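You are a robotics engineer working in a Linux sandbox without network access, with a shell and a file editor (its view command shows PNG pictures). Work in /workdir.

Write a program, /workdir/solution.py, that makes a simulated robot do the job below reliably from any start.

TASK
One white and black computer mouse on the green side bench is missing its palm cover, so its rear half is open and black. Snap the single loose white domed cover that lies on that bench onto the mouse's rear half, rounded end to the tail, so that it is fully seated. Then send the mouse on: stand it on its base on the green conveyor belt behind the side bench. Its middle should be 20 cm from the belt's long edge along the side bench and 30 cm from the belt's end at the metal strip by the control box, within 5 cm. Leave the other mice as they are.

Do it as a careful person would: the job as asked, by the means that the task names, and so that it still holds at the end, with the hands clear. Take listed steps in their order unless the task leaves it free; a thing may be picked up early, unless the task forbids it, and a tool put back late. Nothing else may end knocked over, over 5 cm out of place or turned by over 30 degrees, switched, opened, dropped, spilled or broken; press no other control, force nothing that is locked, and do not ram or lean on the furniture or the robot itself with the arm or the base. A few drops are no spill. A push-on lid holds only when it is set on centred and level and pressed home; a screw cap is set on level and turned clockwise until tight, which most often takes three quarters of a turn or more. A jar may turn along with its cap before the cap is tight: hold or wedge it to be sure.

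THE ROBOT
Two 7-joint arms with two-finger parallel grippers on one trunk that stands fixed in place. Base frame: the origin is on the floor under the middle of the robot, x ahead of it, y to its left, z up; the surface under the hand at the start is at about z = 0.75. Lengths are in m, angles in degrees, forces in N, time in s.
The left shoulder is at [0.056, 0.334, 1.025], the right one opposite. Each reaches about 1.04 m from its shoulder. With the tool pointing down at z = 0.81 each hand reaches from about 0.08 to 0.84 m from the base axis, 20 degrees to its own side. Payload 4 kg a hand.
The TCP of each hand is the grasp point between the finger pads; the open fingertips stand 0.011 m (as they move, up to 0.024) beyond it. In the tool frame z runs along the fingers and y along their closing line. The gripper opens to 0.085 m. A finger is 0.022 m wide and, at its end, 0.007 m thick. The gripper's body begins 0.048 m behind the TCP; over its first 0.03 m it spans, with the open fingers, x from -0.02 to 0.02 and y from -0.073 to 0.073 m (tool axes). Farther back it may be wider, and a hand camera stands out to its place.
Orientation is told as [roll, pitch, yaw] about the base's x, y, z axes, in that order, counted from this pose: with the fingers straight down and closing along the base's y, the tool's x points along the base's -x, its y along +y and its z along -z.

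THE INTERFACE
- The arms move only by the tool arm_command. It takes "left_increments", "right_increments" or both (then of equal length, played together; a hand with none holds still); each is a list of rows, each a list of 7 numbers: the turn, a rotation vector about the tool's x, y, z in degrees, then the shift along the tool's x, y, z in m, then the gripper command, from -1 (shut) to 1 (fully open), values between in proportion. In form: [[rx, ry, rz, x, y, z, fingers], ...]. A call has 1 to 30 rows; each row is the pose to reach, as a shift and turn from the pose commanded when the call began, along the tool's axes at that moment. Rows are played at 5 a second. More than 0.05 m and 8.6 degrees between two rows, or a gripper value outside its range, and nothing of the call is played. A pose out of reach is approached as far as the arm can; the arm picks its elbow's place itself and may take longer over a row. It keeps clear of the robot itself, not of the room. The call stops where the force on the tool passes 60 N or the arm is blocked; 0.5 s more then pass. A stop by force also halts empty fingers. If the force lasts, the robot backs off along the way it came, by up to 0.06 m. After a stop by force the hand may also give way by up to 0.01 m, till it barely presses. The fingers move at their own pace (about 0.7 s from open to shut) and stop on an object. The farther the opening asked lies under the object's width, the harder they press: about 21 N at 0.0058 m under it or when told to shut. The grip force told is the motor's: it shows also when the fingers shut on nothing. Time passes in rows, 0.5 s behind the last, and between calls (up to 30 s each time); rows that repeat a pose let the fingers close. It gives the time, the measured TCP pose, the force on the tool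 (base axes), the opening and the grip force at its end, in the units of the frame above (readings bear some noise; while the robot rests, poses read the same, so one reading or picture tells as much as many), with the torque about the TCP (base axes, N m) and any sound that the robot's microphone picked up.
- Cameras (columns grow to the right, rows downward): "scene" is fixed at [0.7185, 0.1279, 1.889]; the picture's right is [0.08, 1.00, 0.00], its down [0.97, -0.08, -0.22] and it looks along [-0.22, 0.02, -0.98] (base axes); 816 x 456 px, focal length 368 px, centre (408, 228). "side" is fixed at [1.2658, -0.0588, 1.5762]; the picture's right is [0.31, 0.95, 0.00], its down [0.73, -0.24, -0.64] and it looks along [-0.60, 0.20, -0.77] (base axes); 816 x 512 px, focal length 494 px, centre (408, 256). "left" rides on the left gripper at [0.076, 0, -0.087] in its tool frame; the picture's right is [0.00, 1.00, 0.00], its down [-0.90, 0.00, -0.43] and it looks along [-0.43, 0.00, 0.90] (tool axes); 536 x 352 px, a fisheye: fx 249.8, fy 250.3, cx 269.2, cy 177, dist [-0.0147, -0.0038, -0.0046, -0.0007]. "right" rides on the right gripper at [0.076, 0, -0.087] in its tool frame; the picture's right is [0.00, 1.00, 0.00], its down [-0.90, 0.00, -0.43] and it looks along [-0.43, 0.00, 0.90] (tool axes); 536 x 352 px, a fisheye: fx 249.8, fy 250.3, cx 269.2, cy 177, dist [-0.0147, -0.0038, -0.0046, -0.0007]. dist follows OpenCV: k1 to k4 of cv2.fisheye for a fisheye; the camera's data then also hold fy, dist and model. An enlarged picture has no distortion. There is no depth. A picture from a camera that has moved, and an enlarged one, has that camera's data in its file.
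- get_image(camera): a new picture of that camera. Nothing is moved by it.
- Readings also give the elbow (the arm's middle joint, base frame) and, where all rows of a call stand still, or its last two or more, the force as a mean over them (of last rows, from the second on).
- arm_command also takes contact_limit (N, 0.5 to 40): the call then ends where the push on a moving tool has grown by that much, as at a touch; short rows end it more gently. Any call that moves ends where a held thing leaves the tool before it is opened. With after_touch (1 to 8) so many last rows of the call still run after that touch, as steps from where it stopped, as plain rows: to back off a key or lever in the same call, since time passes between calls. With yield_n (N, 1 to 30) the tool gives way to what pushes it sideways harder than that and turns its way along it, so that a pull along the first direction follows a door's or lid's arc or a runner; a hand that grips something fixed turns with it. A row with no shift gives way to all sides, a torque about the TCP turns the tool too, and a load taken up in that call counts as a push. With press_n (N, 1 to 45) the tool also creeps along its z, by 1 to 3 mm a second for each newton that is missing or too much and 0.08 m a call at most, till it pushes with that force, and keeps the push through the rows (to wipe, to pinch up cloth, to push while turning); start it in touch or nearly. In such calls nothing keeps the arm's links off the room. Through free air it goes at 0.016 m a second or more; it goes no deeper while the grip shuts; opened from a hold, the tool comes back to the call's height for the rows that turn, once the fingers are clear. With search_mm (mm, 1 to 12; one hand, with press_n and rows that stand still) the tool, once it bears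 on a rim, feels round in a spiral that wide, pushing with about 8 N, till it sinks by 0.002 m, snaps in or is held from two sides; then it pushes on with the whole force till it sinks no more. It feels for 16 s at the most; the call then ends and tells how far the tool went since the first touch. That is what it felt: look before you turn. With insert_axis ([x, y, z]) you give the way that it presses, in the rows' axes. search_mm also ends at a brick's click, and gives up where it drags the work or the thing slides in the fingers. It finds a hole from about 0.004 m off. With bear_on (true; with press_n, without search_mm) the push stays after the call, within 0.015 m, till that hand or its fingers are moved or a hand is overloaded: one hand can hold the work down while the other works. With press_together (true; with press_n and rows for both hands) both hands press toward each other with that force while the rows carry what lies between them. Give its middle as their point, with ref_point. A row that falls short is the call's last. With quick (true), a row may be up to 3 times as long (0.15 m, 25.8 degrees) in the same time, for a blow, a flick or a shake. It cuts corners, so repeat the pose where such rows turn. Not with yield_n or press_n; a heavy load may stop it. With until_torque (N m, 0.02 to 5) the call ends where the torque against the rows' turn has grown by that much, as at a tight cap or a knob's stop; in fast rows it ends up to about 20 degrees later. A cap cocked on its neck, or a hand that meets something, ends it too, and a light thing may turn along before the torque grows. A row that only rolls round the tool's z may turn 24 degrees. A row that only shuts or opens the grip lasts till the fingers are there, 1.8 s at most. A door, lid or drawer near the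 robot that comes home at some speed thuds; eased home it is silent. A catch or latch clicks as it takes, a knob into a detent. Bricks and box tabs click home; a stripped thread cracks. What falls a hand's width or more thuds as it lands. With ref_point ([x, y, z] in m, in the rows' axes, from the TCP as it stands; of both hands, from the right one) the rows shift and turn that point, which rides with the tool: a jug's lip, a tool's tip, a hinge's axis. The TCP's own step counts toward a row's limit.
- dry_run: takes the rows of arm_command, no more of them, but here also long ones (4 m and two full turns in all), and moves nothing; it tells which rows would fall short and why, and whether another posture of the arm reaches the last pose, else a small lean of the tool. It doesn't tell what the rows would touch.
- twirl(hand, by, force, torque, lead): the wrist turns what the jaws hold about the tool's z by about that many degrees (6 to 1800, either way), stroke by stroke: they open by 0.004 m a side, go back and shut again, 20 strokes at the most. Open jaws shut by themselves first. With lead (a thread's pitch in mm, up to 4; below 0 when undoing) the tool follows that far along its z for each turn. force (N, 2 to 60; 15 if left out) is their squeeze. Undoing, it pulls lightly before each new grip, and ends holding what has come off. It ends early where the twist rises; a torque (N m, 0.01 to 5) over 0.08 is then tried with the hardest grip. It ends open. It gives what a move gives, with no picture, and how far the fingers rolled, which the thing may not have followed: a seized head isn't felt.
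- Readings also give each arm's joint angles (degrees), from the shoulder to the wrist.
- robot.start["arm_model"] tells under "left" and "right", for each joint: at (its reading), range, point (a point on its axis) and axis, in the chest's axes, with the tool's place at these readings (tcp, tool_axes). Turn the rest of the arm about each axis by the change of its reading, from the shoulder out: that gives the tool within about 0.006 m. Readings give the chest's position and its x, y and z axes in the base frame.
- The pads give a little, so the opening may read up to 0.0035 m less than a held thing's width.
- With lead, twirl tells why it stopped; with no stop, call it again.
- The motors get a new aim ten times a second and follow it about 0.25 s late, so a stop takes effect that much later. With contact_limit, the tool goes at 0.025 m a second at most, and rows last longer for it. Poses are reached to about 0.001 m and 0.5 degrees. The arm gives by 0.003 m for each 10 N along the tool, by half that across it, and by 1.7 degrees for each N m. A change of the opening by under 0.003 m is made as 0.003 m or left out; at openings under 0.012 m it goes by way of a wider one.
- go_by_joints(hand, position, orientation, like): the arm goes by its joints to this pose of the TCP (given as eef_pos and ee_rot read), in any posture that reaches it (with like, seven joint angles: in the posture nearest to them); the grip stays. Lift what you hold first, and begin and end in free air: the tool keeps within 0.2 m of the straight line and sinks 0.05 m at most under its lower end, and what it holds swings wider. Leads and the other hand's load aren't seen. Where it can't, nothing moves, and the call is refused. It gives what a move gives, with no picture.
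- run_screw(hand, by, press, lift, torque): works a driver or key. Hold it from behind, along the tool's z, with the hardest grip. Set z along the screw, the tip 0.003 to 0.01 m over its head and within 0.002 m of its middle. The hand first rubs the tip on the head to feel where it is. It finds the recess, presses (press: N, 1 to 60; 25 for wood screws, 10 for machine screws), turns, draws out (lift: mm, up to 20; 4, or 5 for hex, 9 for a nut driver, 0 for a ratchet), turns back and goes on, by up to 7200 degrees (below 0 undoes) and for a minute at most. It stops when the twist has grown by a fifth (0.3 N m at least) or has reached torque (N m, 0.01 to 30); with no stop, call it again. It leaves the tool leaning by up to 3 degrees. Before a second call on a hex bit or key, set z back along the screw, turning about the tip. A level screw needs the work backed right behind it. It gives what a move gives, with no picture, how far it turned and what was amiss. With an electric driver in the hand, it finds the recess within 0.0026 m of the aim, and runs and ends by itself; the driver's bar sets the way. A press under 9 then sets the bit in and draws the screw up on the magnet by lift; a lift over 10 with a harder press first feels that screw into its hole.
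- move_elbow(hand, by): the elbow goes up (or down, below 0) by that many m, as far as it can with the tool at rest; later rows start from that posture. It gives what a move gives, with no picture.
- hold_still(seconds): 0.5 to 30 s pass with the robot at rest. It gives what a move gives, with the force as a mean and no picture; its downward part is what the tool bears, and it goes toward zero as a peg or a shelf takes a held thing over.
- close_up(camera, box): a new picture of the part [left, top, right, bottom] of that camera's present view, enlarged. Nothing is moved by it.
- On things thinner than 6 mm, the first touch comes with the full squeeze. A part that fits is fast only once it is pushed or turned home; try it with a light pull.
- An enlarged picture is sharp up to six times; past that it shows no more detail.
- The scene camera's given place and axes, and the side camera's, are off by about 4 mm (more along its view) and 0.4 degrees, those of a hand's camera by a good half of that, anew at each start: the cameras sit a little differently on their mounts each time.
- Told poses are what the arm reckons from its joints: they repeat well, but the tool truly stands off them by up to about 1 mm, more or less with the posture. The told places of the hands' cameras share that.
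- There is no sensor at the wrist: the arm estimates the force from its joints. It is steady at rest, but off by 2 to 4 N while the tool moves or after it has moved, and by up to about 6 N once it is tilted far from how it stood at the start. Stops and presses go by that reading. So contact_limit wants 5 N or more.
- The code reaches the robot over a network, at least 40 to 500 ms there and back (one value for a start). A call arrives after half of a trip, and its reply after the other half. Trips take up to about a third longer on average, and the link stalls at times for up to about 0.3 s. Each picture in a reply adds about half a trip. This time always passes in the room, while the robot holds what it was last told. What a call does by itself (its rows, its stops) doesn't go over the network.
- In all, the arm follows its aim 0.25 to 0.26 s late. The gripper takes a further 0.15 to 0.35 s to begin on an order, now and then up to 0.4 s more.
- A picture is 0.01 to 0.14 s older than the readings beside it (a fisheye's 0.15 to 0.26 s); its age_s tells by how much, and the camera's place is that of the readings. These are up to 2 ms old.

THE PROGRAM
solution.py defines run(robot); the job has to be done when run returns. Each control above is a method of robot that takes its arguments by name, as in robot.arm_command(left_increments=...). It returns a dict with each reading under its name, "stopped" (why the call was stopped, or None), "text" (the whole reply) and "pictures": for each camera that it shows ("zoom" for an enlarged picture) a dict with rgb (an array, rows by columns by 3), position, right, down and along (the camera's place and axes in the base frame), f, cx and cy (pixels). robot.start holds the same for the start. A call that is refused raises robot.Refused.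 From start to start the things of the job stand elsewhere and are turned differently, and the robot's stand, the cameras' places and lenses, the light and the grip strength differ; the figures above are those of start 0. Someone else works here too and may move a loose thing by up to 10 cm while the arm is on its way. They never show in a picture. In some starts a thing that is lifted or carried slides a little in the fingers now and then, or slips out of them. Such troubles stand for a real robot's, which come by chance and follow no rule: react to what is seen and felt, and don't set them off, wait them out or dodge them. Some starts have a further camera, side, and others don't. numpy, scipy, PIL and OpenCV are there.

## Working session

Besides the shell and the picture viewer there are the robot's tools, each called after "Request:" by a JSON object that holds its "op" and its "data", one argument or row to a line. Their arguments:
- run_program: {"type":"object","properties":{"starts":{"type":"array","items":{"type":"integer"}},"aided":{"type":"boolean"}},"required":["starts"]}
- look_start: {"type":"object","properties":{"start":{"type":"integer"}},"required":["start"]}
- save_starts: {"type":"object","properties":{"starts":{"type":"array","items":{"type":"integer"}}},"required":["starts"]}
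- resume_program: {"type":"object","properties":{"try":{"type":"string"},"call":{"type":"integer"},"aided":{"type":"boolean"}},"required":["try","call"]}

Start 0 reads:
clock: 0.0
left_eef_pos: [0.4576, 0.292, 1.0601]
left_ee_rot: [-0.2, 0.0, 0.0]
left_force: [0.0, 0.0, 0.0]
left_ft_torque: [0.0, 0.0, 0.0]
left_finger_gap: 0.0853
left_finger_force: 0.1
left_joint angles: [-41.5, 27.2, -71.9, 88.0, 25.8, 83.5, 148.6]
left_elbow: [0.1938, 0.4609, 1.4021]
right_eef_pos: [0.5104, -0.1888, 0.9784]
right_ee_rot: [-0.1, 0.0, 0.0]
right_force: [0.0, 0.0, 0.0]
right_ft_torque: [0.0, 0.0, 0.0]
right_finger_gap: 0.0853
right_finger_force: 0.0
right_joint angles: [-11.0, 32.9, -46.6, 85.3, 24.5, 72.4, 141.4]
right_elbow: [0.2789, -0.3799, 1.3811]
chest position: [0.0001, -0.0, 1.0247]
chest axes: [[1.0, -0.0002, 0.0], [0.0002, 1.0, 0.0], [0.0, 0.0, 1.0]]
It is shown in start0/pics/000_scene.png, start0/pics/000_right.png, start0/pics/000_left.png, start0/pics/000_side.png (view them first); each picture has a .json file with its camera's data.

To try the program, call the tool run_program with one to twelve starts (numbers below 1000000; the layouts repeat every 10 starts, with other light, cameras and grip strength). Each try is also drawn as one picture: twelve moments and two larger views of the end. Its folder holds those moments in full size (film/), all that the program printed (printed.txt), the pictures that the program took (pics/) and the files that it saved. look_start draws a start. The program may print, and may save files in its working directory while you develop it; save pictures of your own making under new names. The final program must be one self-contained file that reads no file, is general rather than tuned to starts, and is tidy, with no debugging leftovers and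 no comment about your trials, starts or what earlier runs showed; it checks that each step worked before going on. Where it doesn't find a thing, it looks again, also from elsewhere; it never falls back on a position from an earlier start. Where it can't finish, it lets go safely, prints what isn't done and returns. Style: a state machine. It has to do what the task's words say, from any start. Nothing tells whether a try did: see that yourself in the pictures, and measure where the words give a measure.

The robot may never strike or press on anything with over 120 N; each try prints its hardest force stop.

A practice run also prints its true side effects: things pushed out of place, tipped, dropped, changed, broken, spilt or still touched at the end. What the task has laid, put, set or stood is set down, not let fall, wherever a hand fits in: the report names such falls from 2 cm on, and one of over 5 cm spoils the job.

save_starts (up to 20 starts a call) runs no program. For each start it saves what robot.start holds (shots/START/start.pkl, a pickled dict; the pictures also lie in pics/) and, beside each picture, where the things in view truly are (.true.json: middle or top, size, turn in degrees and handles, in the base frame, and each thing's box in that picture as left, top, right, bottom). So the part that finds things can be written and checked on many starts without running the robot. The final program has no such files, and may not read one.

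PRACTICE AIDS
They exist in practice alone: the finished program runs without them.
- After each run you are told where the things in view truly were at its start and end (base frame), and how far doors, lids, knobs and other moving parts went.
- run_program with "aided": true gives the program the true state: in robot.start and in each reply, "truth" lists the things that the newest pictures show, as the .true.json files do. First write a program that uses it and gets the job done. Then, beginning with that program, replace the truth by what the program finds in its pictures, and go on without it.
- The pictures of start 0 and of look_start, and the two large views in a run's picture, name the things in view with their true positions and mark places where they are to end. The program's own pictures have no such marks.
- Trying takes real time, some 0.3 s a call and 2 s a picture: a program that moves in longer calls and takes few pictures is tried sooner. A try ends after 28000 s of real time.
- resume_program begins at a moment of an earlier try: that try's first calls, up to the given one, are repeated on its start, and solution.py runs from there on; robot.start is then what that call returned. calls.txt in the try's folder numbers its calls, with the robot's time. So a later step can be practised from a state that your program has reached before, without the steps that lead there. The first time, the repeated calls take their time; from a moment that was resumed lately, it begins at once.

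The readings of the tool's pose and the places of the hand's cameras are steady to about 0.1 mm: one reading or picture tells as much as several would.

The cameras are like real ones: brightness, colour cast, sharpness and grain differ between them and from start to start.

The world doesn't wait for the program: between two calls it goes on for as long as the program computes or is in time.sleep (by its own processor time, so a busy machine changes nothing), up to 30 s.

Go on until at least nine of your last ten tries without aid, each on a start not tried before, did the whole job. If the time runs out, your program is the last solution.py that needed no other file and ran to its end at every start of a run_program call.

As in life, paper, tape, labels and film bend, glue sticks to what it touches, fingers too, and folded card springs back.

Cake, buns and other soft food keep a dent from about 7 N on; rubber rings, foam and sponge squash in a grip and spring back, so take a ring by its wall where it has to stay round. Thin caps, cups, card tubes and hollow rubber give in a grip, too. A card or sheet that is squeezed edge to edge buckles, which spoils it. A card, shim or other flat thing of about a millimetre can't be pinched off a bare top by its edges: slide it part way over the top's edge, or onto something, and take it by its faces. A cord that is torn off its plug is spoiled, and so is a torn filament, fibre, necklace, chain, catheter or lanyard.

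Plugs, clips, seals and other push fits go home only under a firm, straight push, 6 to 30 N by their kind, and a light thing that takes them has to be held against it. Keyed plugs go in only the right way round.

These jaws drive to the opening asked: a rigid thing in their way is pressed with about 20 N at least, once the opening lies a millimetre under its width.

```bash
cd /workdir; ls -laR . | head -50; cat start0/pics/*.json; nproc; free -g; python3 -c "import cv2, scipy, numpy; print(cv2.__version__, scipy.__version__, numpy.__version__)"; pip list 2>/dev/null
```

```text
.:
total 16
drwxr-xr-x  4 agent agent 4096 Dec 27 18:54 .
drwxr-xr-x 22 root  root  4096 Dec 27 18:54 ..
drwxr-xr-x  2 agent agent 4096 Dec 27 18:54 pics
drwxr-xr-x  3 agent agent 4096 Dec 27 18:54 start0

./pics:
total 8
drwxr-xr-x 2 agent agent 4096 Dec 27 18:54 .
drwxr-xr-x 4 agent agent 4096 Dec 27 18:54 ..

./start0:
total 12
drwxr-xr-x 3 agent agent 4096 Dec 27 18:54 .
drwxr-xr-x 4 agent agent 4096 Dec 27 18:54 ..
drwxr-xr-x 2 agent agent 4096 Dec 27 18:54 pics

./start0/pics:
total 1748
drwxr-xr-x 2 agent agent   4096 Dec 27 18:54 .
drwxr-xr-x 3 agent agent   4096 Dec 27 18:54 ..
-rw-r--r-- 1 agent agent    274 Jan  1  1970 000_left.json
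-rw-r--r-- 1 agent agent 292080 Jan  1  1970 000_left.png
-rw-r--r-- 1 agent agent    276 Jan  1  1970 000_right.json
-rw-r--r-- 1 agent agent 285685 Jan  1  1970 000_right.png
-rw-r--r-- 1 agent agent    195 Jan  1  1970 000_scene.json
-rw-r--r-- 1 agent agent 606736 Jan  1  1970 000_scene.png
-rw-r--r-- 1 agent agent    196 Jan  1  1970 000_side.json
-rw-r--r-- 1 agent agent 570937 Jan  1  1970 000_side.png
{"position": [0.3811, 0.2904, 1.1467], "right": [-0.0011, 1.0, -0.0025], "down": [0.903, 0.0021, 0.4297], "along": [0.4297, -0.0017, -0.903], "f": 249.8, "cx": 269.2, "cy": 177.0, "fy": 250.3, "dist": [-0.0147, -0.0038, -0.0046, -0.0007], "model": "fisheye", "age_s": 0.195}{"position": [0.4345, -0.1895, 1.0654], "right": [0.0001, 1.0, -0.0008], "down": [0.9034, 0.0002, 0.4287], "along": [0.4287, -0.0008, -0.9034], "f": 249.8, "cx": 269.2, "cy": 177.0, "fy": 250.3, "dist": [-0.0147, -0.0038, -0.0046, -0.0007], "model": "fisheye", "age_s": 0.152}{"position": [0.7185, 0.1279, 1.889], "right": [0.0797, 0.9968, 0.0], "down": [0.973, -0.0778, -0.2174], "along": [-0.2167, 0.0173, -0.9761], "f": 368.1, "cx": 408.0, "cy": 228.0, "age_s": 0.066}{"position": [1.2658, -0.0588, 1.5762], "right": [0.3125, 0.9499, 0.0], "down": [0.7323, -0.2409, -0.6369], "along": [-0.605, 0.199, -0.7709], "f": 494.4, "cx": 408.0, "cy": 256.0, "age_s": 0.083}2
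               total        used        free      shared  buff/cache   available
Mem:               3           0           3           0           0           3
Swap:              0           0           0
4.12.0 1.16.1 2.3.5
```

View /workdir/start0/pics/000_scene.png

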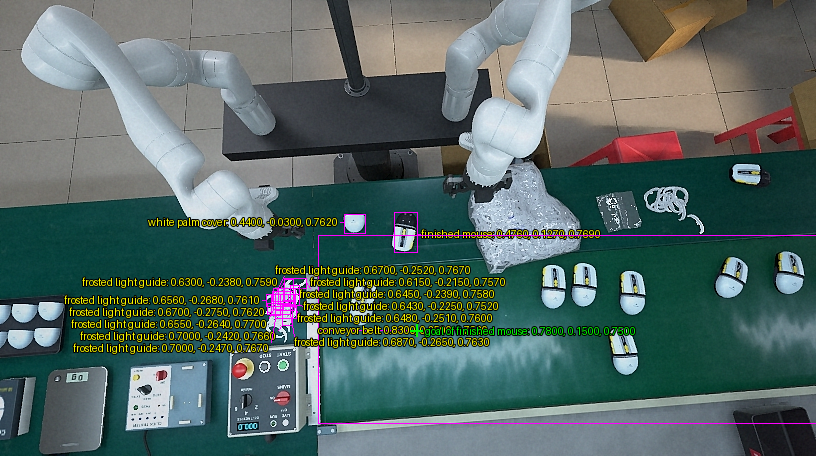

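View /workdir/start0/pics/000_side.png

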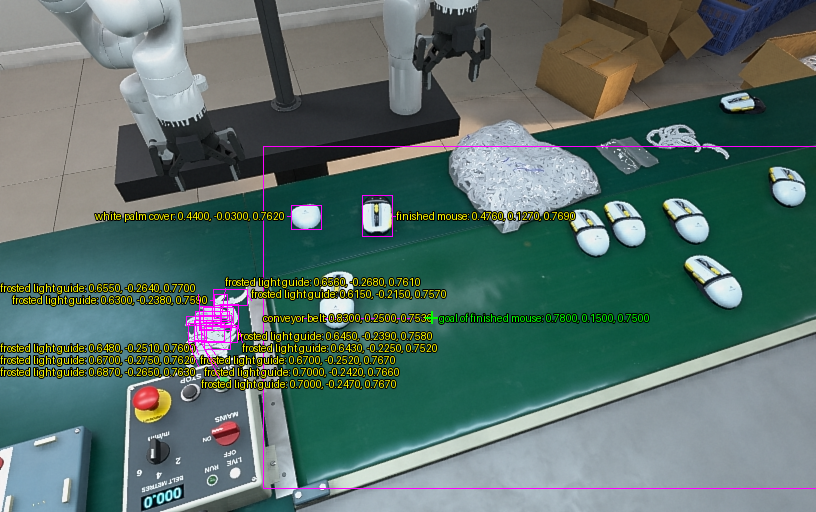

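View /workdir/start0/pics/000_right.png

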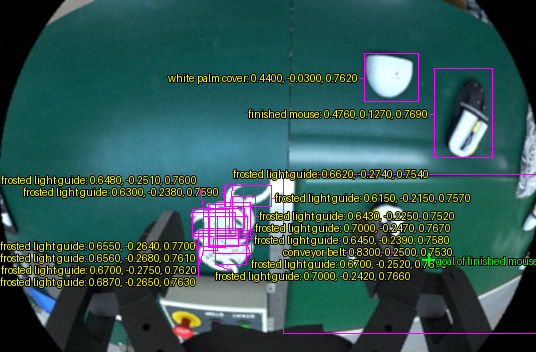

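View /workdir/start0/pics/000_left.png

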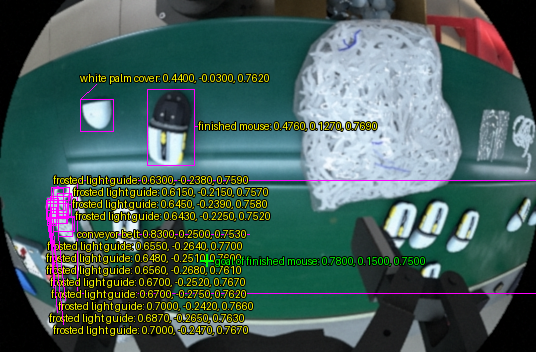

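Request:
{"op": "save_starts", "data": {
  "starts": [0,1,2,3,4,5,6,7,8,9,10,11,12,13,14,15,16,17,18,19]
}}

```text
shots/0: start.pkl, pics/000_scene.true.json, pics/000_right.true.json, pics/000_left.true.json, pics/000_side.true.json
shots/1: start.pkl, pics/000_scene.true.json, pics/000_right.true.json, pics/000_left.true.json, pics/000_side.true.json
shots/2: start.pkl, pics/000_scene.true.json, pics/000_right.true.json, pics/000_left.true.json, pics/000_side.true.json
shots/3: start.pkl, pics/000_scene.true.json, pics/000_right.true.json, pics/000_left.true.json, pics/000_side.true.json
shots/4: start.pkl, pics/000_scene.true.json, pics/000_right.true.json, pics/000_left.true.json, pics/000_side.true.json
shots/5: start.pkl, pics/000_scene.true.json, pics/000_right.true.json, pics/000_left.true.json, pics/000_side.true.json
shots/6: start.pkl, pics/000_scene.true.json, pics/000_right.true.json, pics/000_left.true.json, pics/000_side.true.json
shots/7: start.pkl, pics/000_scene.true.json, pics/000_right.true.json, pics/000_left.true.json, pics/000_side.true.json
shots/8: start.pkl, pics/000_scene.true.json, pics/000_right.true.json, pics/000_left.true.json, pics/000_side.true.json
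shots/9: start.pkl, pics/000_scene.true.json, pics/000_right.true.json, pics/000_left.true.json, pics/000_side.true.json
shots/10: start.pkl, pics/000_scene.true.json, pics/000_right.true.json, pics/000_left.true.json, pics/000_side.true.json
shots/11: start.pkl, pics/000_scene.true.json, pics/000_right.true.json, pics/000_left.true.json, pics/000_side.true.json
shots/12: start.pkl, pics/000_scene.true.json, pics/000_right.true.json, pics/000_left.true.json, pics/000_side.true.json
shots/13: start.pkl, pics/000_scene.true.json, pics/000_right.true.json, pics/000_left.true.json, pics/000_side.true.json
shots/14: start.pkl, pics/000_scene.true.json, pics/000_right.true.json, pics/000_left.true.json, pics/000_side.true.json
shots/15: start.pkl, pics/000_scene.true.json, pics/000_right.true.json, pics/000_left.true.json, pics/000_side.true.json
shots/16: start.pkl, pics/000_scene.true.json, pics/000_right.true.json, pics/000_left.true.json, pics/000_side.true.json
shots/17: start.pkl, pics/000_scene.true.json, pics/000_right.true.json, pics/000_left.true.json, pics/000_side.true.json
shots/18: start.pkl, pics/000_scene.true.json, pics/000_right.true.json, pics/000_left.true.json, pics/000_side.true.json
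shots/19: start.pkl, pics/000_scene.true.json, pics/000_right.true.json, pics/000_left.true.json, pics/000_side.true.json
```

```bash
cd /workdir; ls shots/0 shots/0/pics; cat shots/0/pics/000_scene.true.json; echo; python3 -c "
import pickle
s=pickle.load(open('shots/0/start.pkl','rb'))
for k,v in s.items():
    if k=='pictures':
        for c,p in v.items(): print(c,{a:(b if a!='rgb' else b.shape) for a,b in p.items()})
    else: print(k,':',v)
"
```

```text
shots/0:
pics
start.pkl

shots/0/pics:
000_left.json
000_left.png
000_left.true.json
000_right.json
000_right.png
000_right.true.json
000_scene.json
000_scene.png
000_scene.true.json
000_side.json
000_side.png
000_side.true.json
{"time_s": 0.0, "things": [{"name": "finished mouse", "centre": [0.476, 0.127, 0.769], "size": [0.066, 0.126, 0.039], "yaw": 75.0, "tilt": 0, "foot_top_z": [0.75, 0.789], "box": [394, 212, 417, 252]}, {"name": "conveyor belt", "top": [0.83, 0.25, 0.753], "size": [0.72, 0.3], "yaw": -90.0, "box": [318, 235, 816, 423]}, {"name": "frosted light guide", "centre": [0.615, -0.215, 0.757], "size": [0.065, 0.004, 0.023], "yaw": -81.0, "tilt": 99, "foot_top_z": [0.748, 0.766], "box": [284, 278, 306, 288]}, {"name": "frosted light guide", "centre": [0.63, -0.238, 0.759], "size": [0.065, 0.004, 0.023], "yaw": 0.0, "tilt": 90, "foot_top_z": [0.75, 0.768], "box": [284, 279, 293, 300]}, {"name": "frosted light guide", "centre": [0.645, -0.239, 0.758], "size": [0.065, 0.004, 0.023], "yaw": -134.0, "tilt": 119, "foot_top_z": [0.748, 0.769], "box": [278, 288, 295, 304]}, {"name": "frosted light guide", "centre": [0.643, -0.225, 0.752], "size": [0.065, 0.004, 0.023], "yaw": -157.0, "tilt": 90, "foot_top_z": [0.75, 0.754], "box": [290, 285, 299, 305]}, {"name": "frosted light guide", "centre": [0.655, -0.264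, 0.77], "size": [0.065, 0.004, 0.023], "yaw": -180.0, "tilt": 110, "foot_top_z": [0.756, 0.785], "box": [273, 288, 283, 309]}, {"name": "frosted light guide", "centre": [0.648, -0.251, 0.76], "size": [0.065, 0.004, 0.023], "yaw": -110.0, "tilt": 121, "foot_top_z": [0.746, 0.775], "box": [272, 291, 293, 301]}, {"name": "frosted light guide", "centre": [0.656, -0.268, 0.761], "size": [0.065, 0.004, 0.023], "yaw": -111.0, "tilt": 107, "foot_top_z": [0.755, 0.767], "box": [266, 294, 288, 306]}, {"name": "frosted light guide", "centre": [0.67, -0.252, 0.767], "size": [0.065, 0.004, 0.023], "yaw": 52.0, "tilt": 73, "foot_top_z": [0.759, 0.774], "box": [275, 294, 294, 310]}, {"name": "white palm cover", "centre": [0.44, -0.03, 0.762], "size": [0.066, 0.049, 0.031], "yaw": -90.0, "tilt": 9, "foot_top_z": [0.743, 0.781], "box": [344, 214, 365, 233]}, {"name": "frosted light guide", "centre": [0.662, -0.274, 0.754], "size": [0.065, 0.004, 0.023], "yaw": -131.0, "tilt": 99, "foot_top_z": [0.749, 0.758]}, {"name": "frosted light guide", "centre": [0.67, -0.275, 0.762], "size": [0.065, 0.004, 0.023], "yaw": -8.0, "tilt": 85, "foot_top_z": [0.75, 0.774], "box": [271, 294, 280, 315]}, {"name": "frosted light guide", "centre": [0.7, -0.242, 0.766], "size": [0.065, 0.004, 0.023], "yaw": -148.0, "tilt": 92, "foot_top_z": [0.762, 0.77], "box": [282, 305, 292, 325]}, {"name": "frosted light guide", "centre": [0.687, -0.265, 0.763], "size": [0.065, 0.004, 0.023], "yaw": 95.0, "tilt": 94, "foot_top_z": [0.758, 0.769], "box": [267, 303, 290, 314]}, {"name": "frosted light guide", "centre": [0.7, -0.247, 0.767], "size": [0.065, 0.004, 0.023], "yaw": 64.0, "tilt": 84, "foot_top_z": [0.755, 0.779], "box": [275, 306, 296, 318]}]}
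stopped : None
text : clock: 0.0
left_eef_pos: [0.4576, 0.292, 1.0601]
left_ee_rot: [-0.2, 0.0, 0.0]
left_force: [0.0, 0.0, 0.0]
left_ft_torque: [0.0, 0.0, 0.0]
left_finger_gap: 0.0853
left_finger_force: 0.1
left_joint angles: [-41.5, 27.2, -71.9, 88.0, 25.8, 83.5, 148.6]
left_elbow: [0.1938, 0.4609, 1.4021]
right_eef_pos: [0.5104, -0.1888, 0.9784]
right_ee_rot: [-0.1, 0.0, 0.0]
right_force: [0.0, 0.0, 0.0]
right_ft_torque: [0.0, 0.0, 0.0]
right_finger_gap: 0.0853
right_finger_force: 0.0
right_joint angles: [-11.0, 32.9, -46.6, 85.3, 24.5, 72.4, 141.4]
right_elbow: [0.2789, -0.3799, 1.3811]
chest position: [0.0001, -0.0, 1.0247]
chest axes: [[1.0, -0.0002, 0.0], [0.0002, 1.0, 0.0], [0.0, 0.0, 1.0]]
clock : 0.0
left_eef_pos : [0.4576, 0.292, 1.0601]
left_ee_rot : [-0.2, 0.0, 0.0]
left_force : [0.0, 0.0, 0.0]
left_ft_torque : [0.0, 0.0, 0.0]
left_finger_gap : 0.0853
left_finger_force : 0.1
left_joint angles : [-41.5, 27.2, -71.9, 88.0, 25.8, 83.5, 148.6]
left_elbow : [0.1938, 0.4609, 1.4021]
right_eef_pos : [0.5104, -0.1888, 0.9784]
right_ee_rot : [-0.1, 0.0, 0.0]
right_force : [0.0, 0.0, 0.0]
right_ft_torque : [0.0, 0.0, 0.0]
right_finger_gap : 0.0853
right_finger_force : 0.0
right_joint angles : [-11.0, 32.9, -46.6, 85.3, 24.5, 72.4, 141.4]
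right_elbow : [0.2789, -0.3799, 1.3811]
chest position : [0.0001, -0.0, 1.0247]
chest axes : [[1.0, -0.0002, 0.0], [0.0002, 1.0, 0.0], [0.0, 0.0, 1.0]]
scene {'position': array([0.7185, 0.1279, 1.889 ]), 'right': array([0.0797, 0.9968, 0.    ]), 'down': array([ 0.973 , -0.0778, -0.2174]), 'along': array([-0.2167,  0.0173, -0.9761]), 'f': 368.1, 'cx': 408.0, 'cy': 228.0, 'age_s': 0.066, 'rgb': (456, 816, 3)}
right {'position': array([ 0.4345, -0.1895,  1.0654]), 'right': array([ 1.e-04,  1.e+00, -8.e-04]), 'down': array([9.034e-01, 2.000e-04, 4.287e-01]), 'along': array([ 4.287e-01, -8.000e-04, -9.034e-01]), 'f': 249.8, 'cx': 269.2, 'cy': 177.0, 'fy': 250.3, 'dist': array([-0.0147, -0.0038, -0.0046, -0.0007]), 'model': 'fisheye', 'age_s': 0.152, 'rgb': (352, 536, 3)}
left {'position': array([0.3811, 0.2904, 1.1467]), 'right': array([-0.0011,  1.    , -0.0025]), 'down': array([0.903 , 0.0021, 0.4297]), 'along': array([ 0.4297, -0.0017, -0.903 ]), 'f': 249.8, 'cx': 269.2, 'cy': 177.0, 'fy': 250.3, 'dist': array([-0.0147, -0.0038, -0.0046, -0.0007]), 'model': 'fisheye', 'age_s': 0.195, 'rgb': (352, 536, 3)}
side {'position': array([ 1.2658, -0.0588,  1.5762]), 'right': array([0.3125, 0.9499, 0.    ]), 'down': array([ 0.7323, -0.2409, -0.6369]), 'along': array([-0.605 ,  0.199 , -0.7709]), 'f': 494.4, 'cx': 408.0, 'cy': 256.0, 'age_s': 0.083, 'rgb': (512, 816, 3)}
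arm_model : {'left': {'at': [-41.48, 27.24, -71.88, 87.99, 25.84, 83.49, 148.56], 'range': [[-175.0, 175.0], [-126.0, 126.0], [-175.0, 175.0], [2.0, 145.0], [-175.0, 175.0], [-117.0, 117.0], [-175.0, 175.0]], 'point': [[0.06, 0.33, -0.1284], [0.0564, 0.334, 0.0], [0.1244, 0.4026, 0.187], [0.1938, 0.4613, 0.3769], [0.3679, 0.3483, 0.3565], [0.4576, 0.2933, 0.3447], [0.4577, 0.2926, 0.1773]], 'axis': [[0.0, 0.0, -1.0], [-0.6623, 0.7492, 0.0], [0.343, 0.3032, 0.8891], [0.4271, 0.7927, -0.435], [0.8482, -0.518, -0.1111], [0.521, 0.8536, -0.0022], [0.0009, -0.0031, -1.0]], 'slides': [False, False, False, False, False, False, False], 'tcp': [0.4578, 0.2922, 0.0352], 'tool_axes': [[-1.0, -0.0007, -0.0009], [-0.0007, 1.0, -0.0031], [0.0009, -0.0031, -1.0]]}, 'right': {'at': [-10.96, 32.89, -46.62, 85.3, 24.53, 72.42, 141.44], 'range': [[-175.0, 175.0], [-126.0, 126.0], [-175.0, 175.0], [2.0, 145.0], [-175.0, 175.0], [-117.0, 117.0], [-175.0, 175.0]], 'point': [[0.06, -0.33, -0.1284], [0.059, -0.3353, 0.0], [0.1699, -0.3633, 0.1767], [0.2791, -0.38, 0.3558], [0.4315, -0.2512, 0.2952], [0.5104, -0.1882, 0.2631], [0.5103, -0.1883, 0.0957]], 'axis': [[0.0, 0.0, 1.0], [0.1902, 0.9817, 0.0], [-0.5331, 0.1033, -0.8397], [-0.4686, 0.7903, 0.3947], [-0.7457, -0.5934, 0.3029], [-0.623, 0.7823, -0.0011], [0.0001, 0.0015, 1.0]], 'slides': [False, False, False, False, False, False, False], 'tcp': [0.5103, -0.1886, -0.0464], 'tool_axes': [[-1.0, 0.0004, 0.0001], [0.0004, 1.0, -0.0015], [-0.0001, -0.0015, -1.0]]}}
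```

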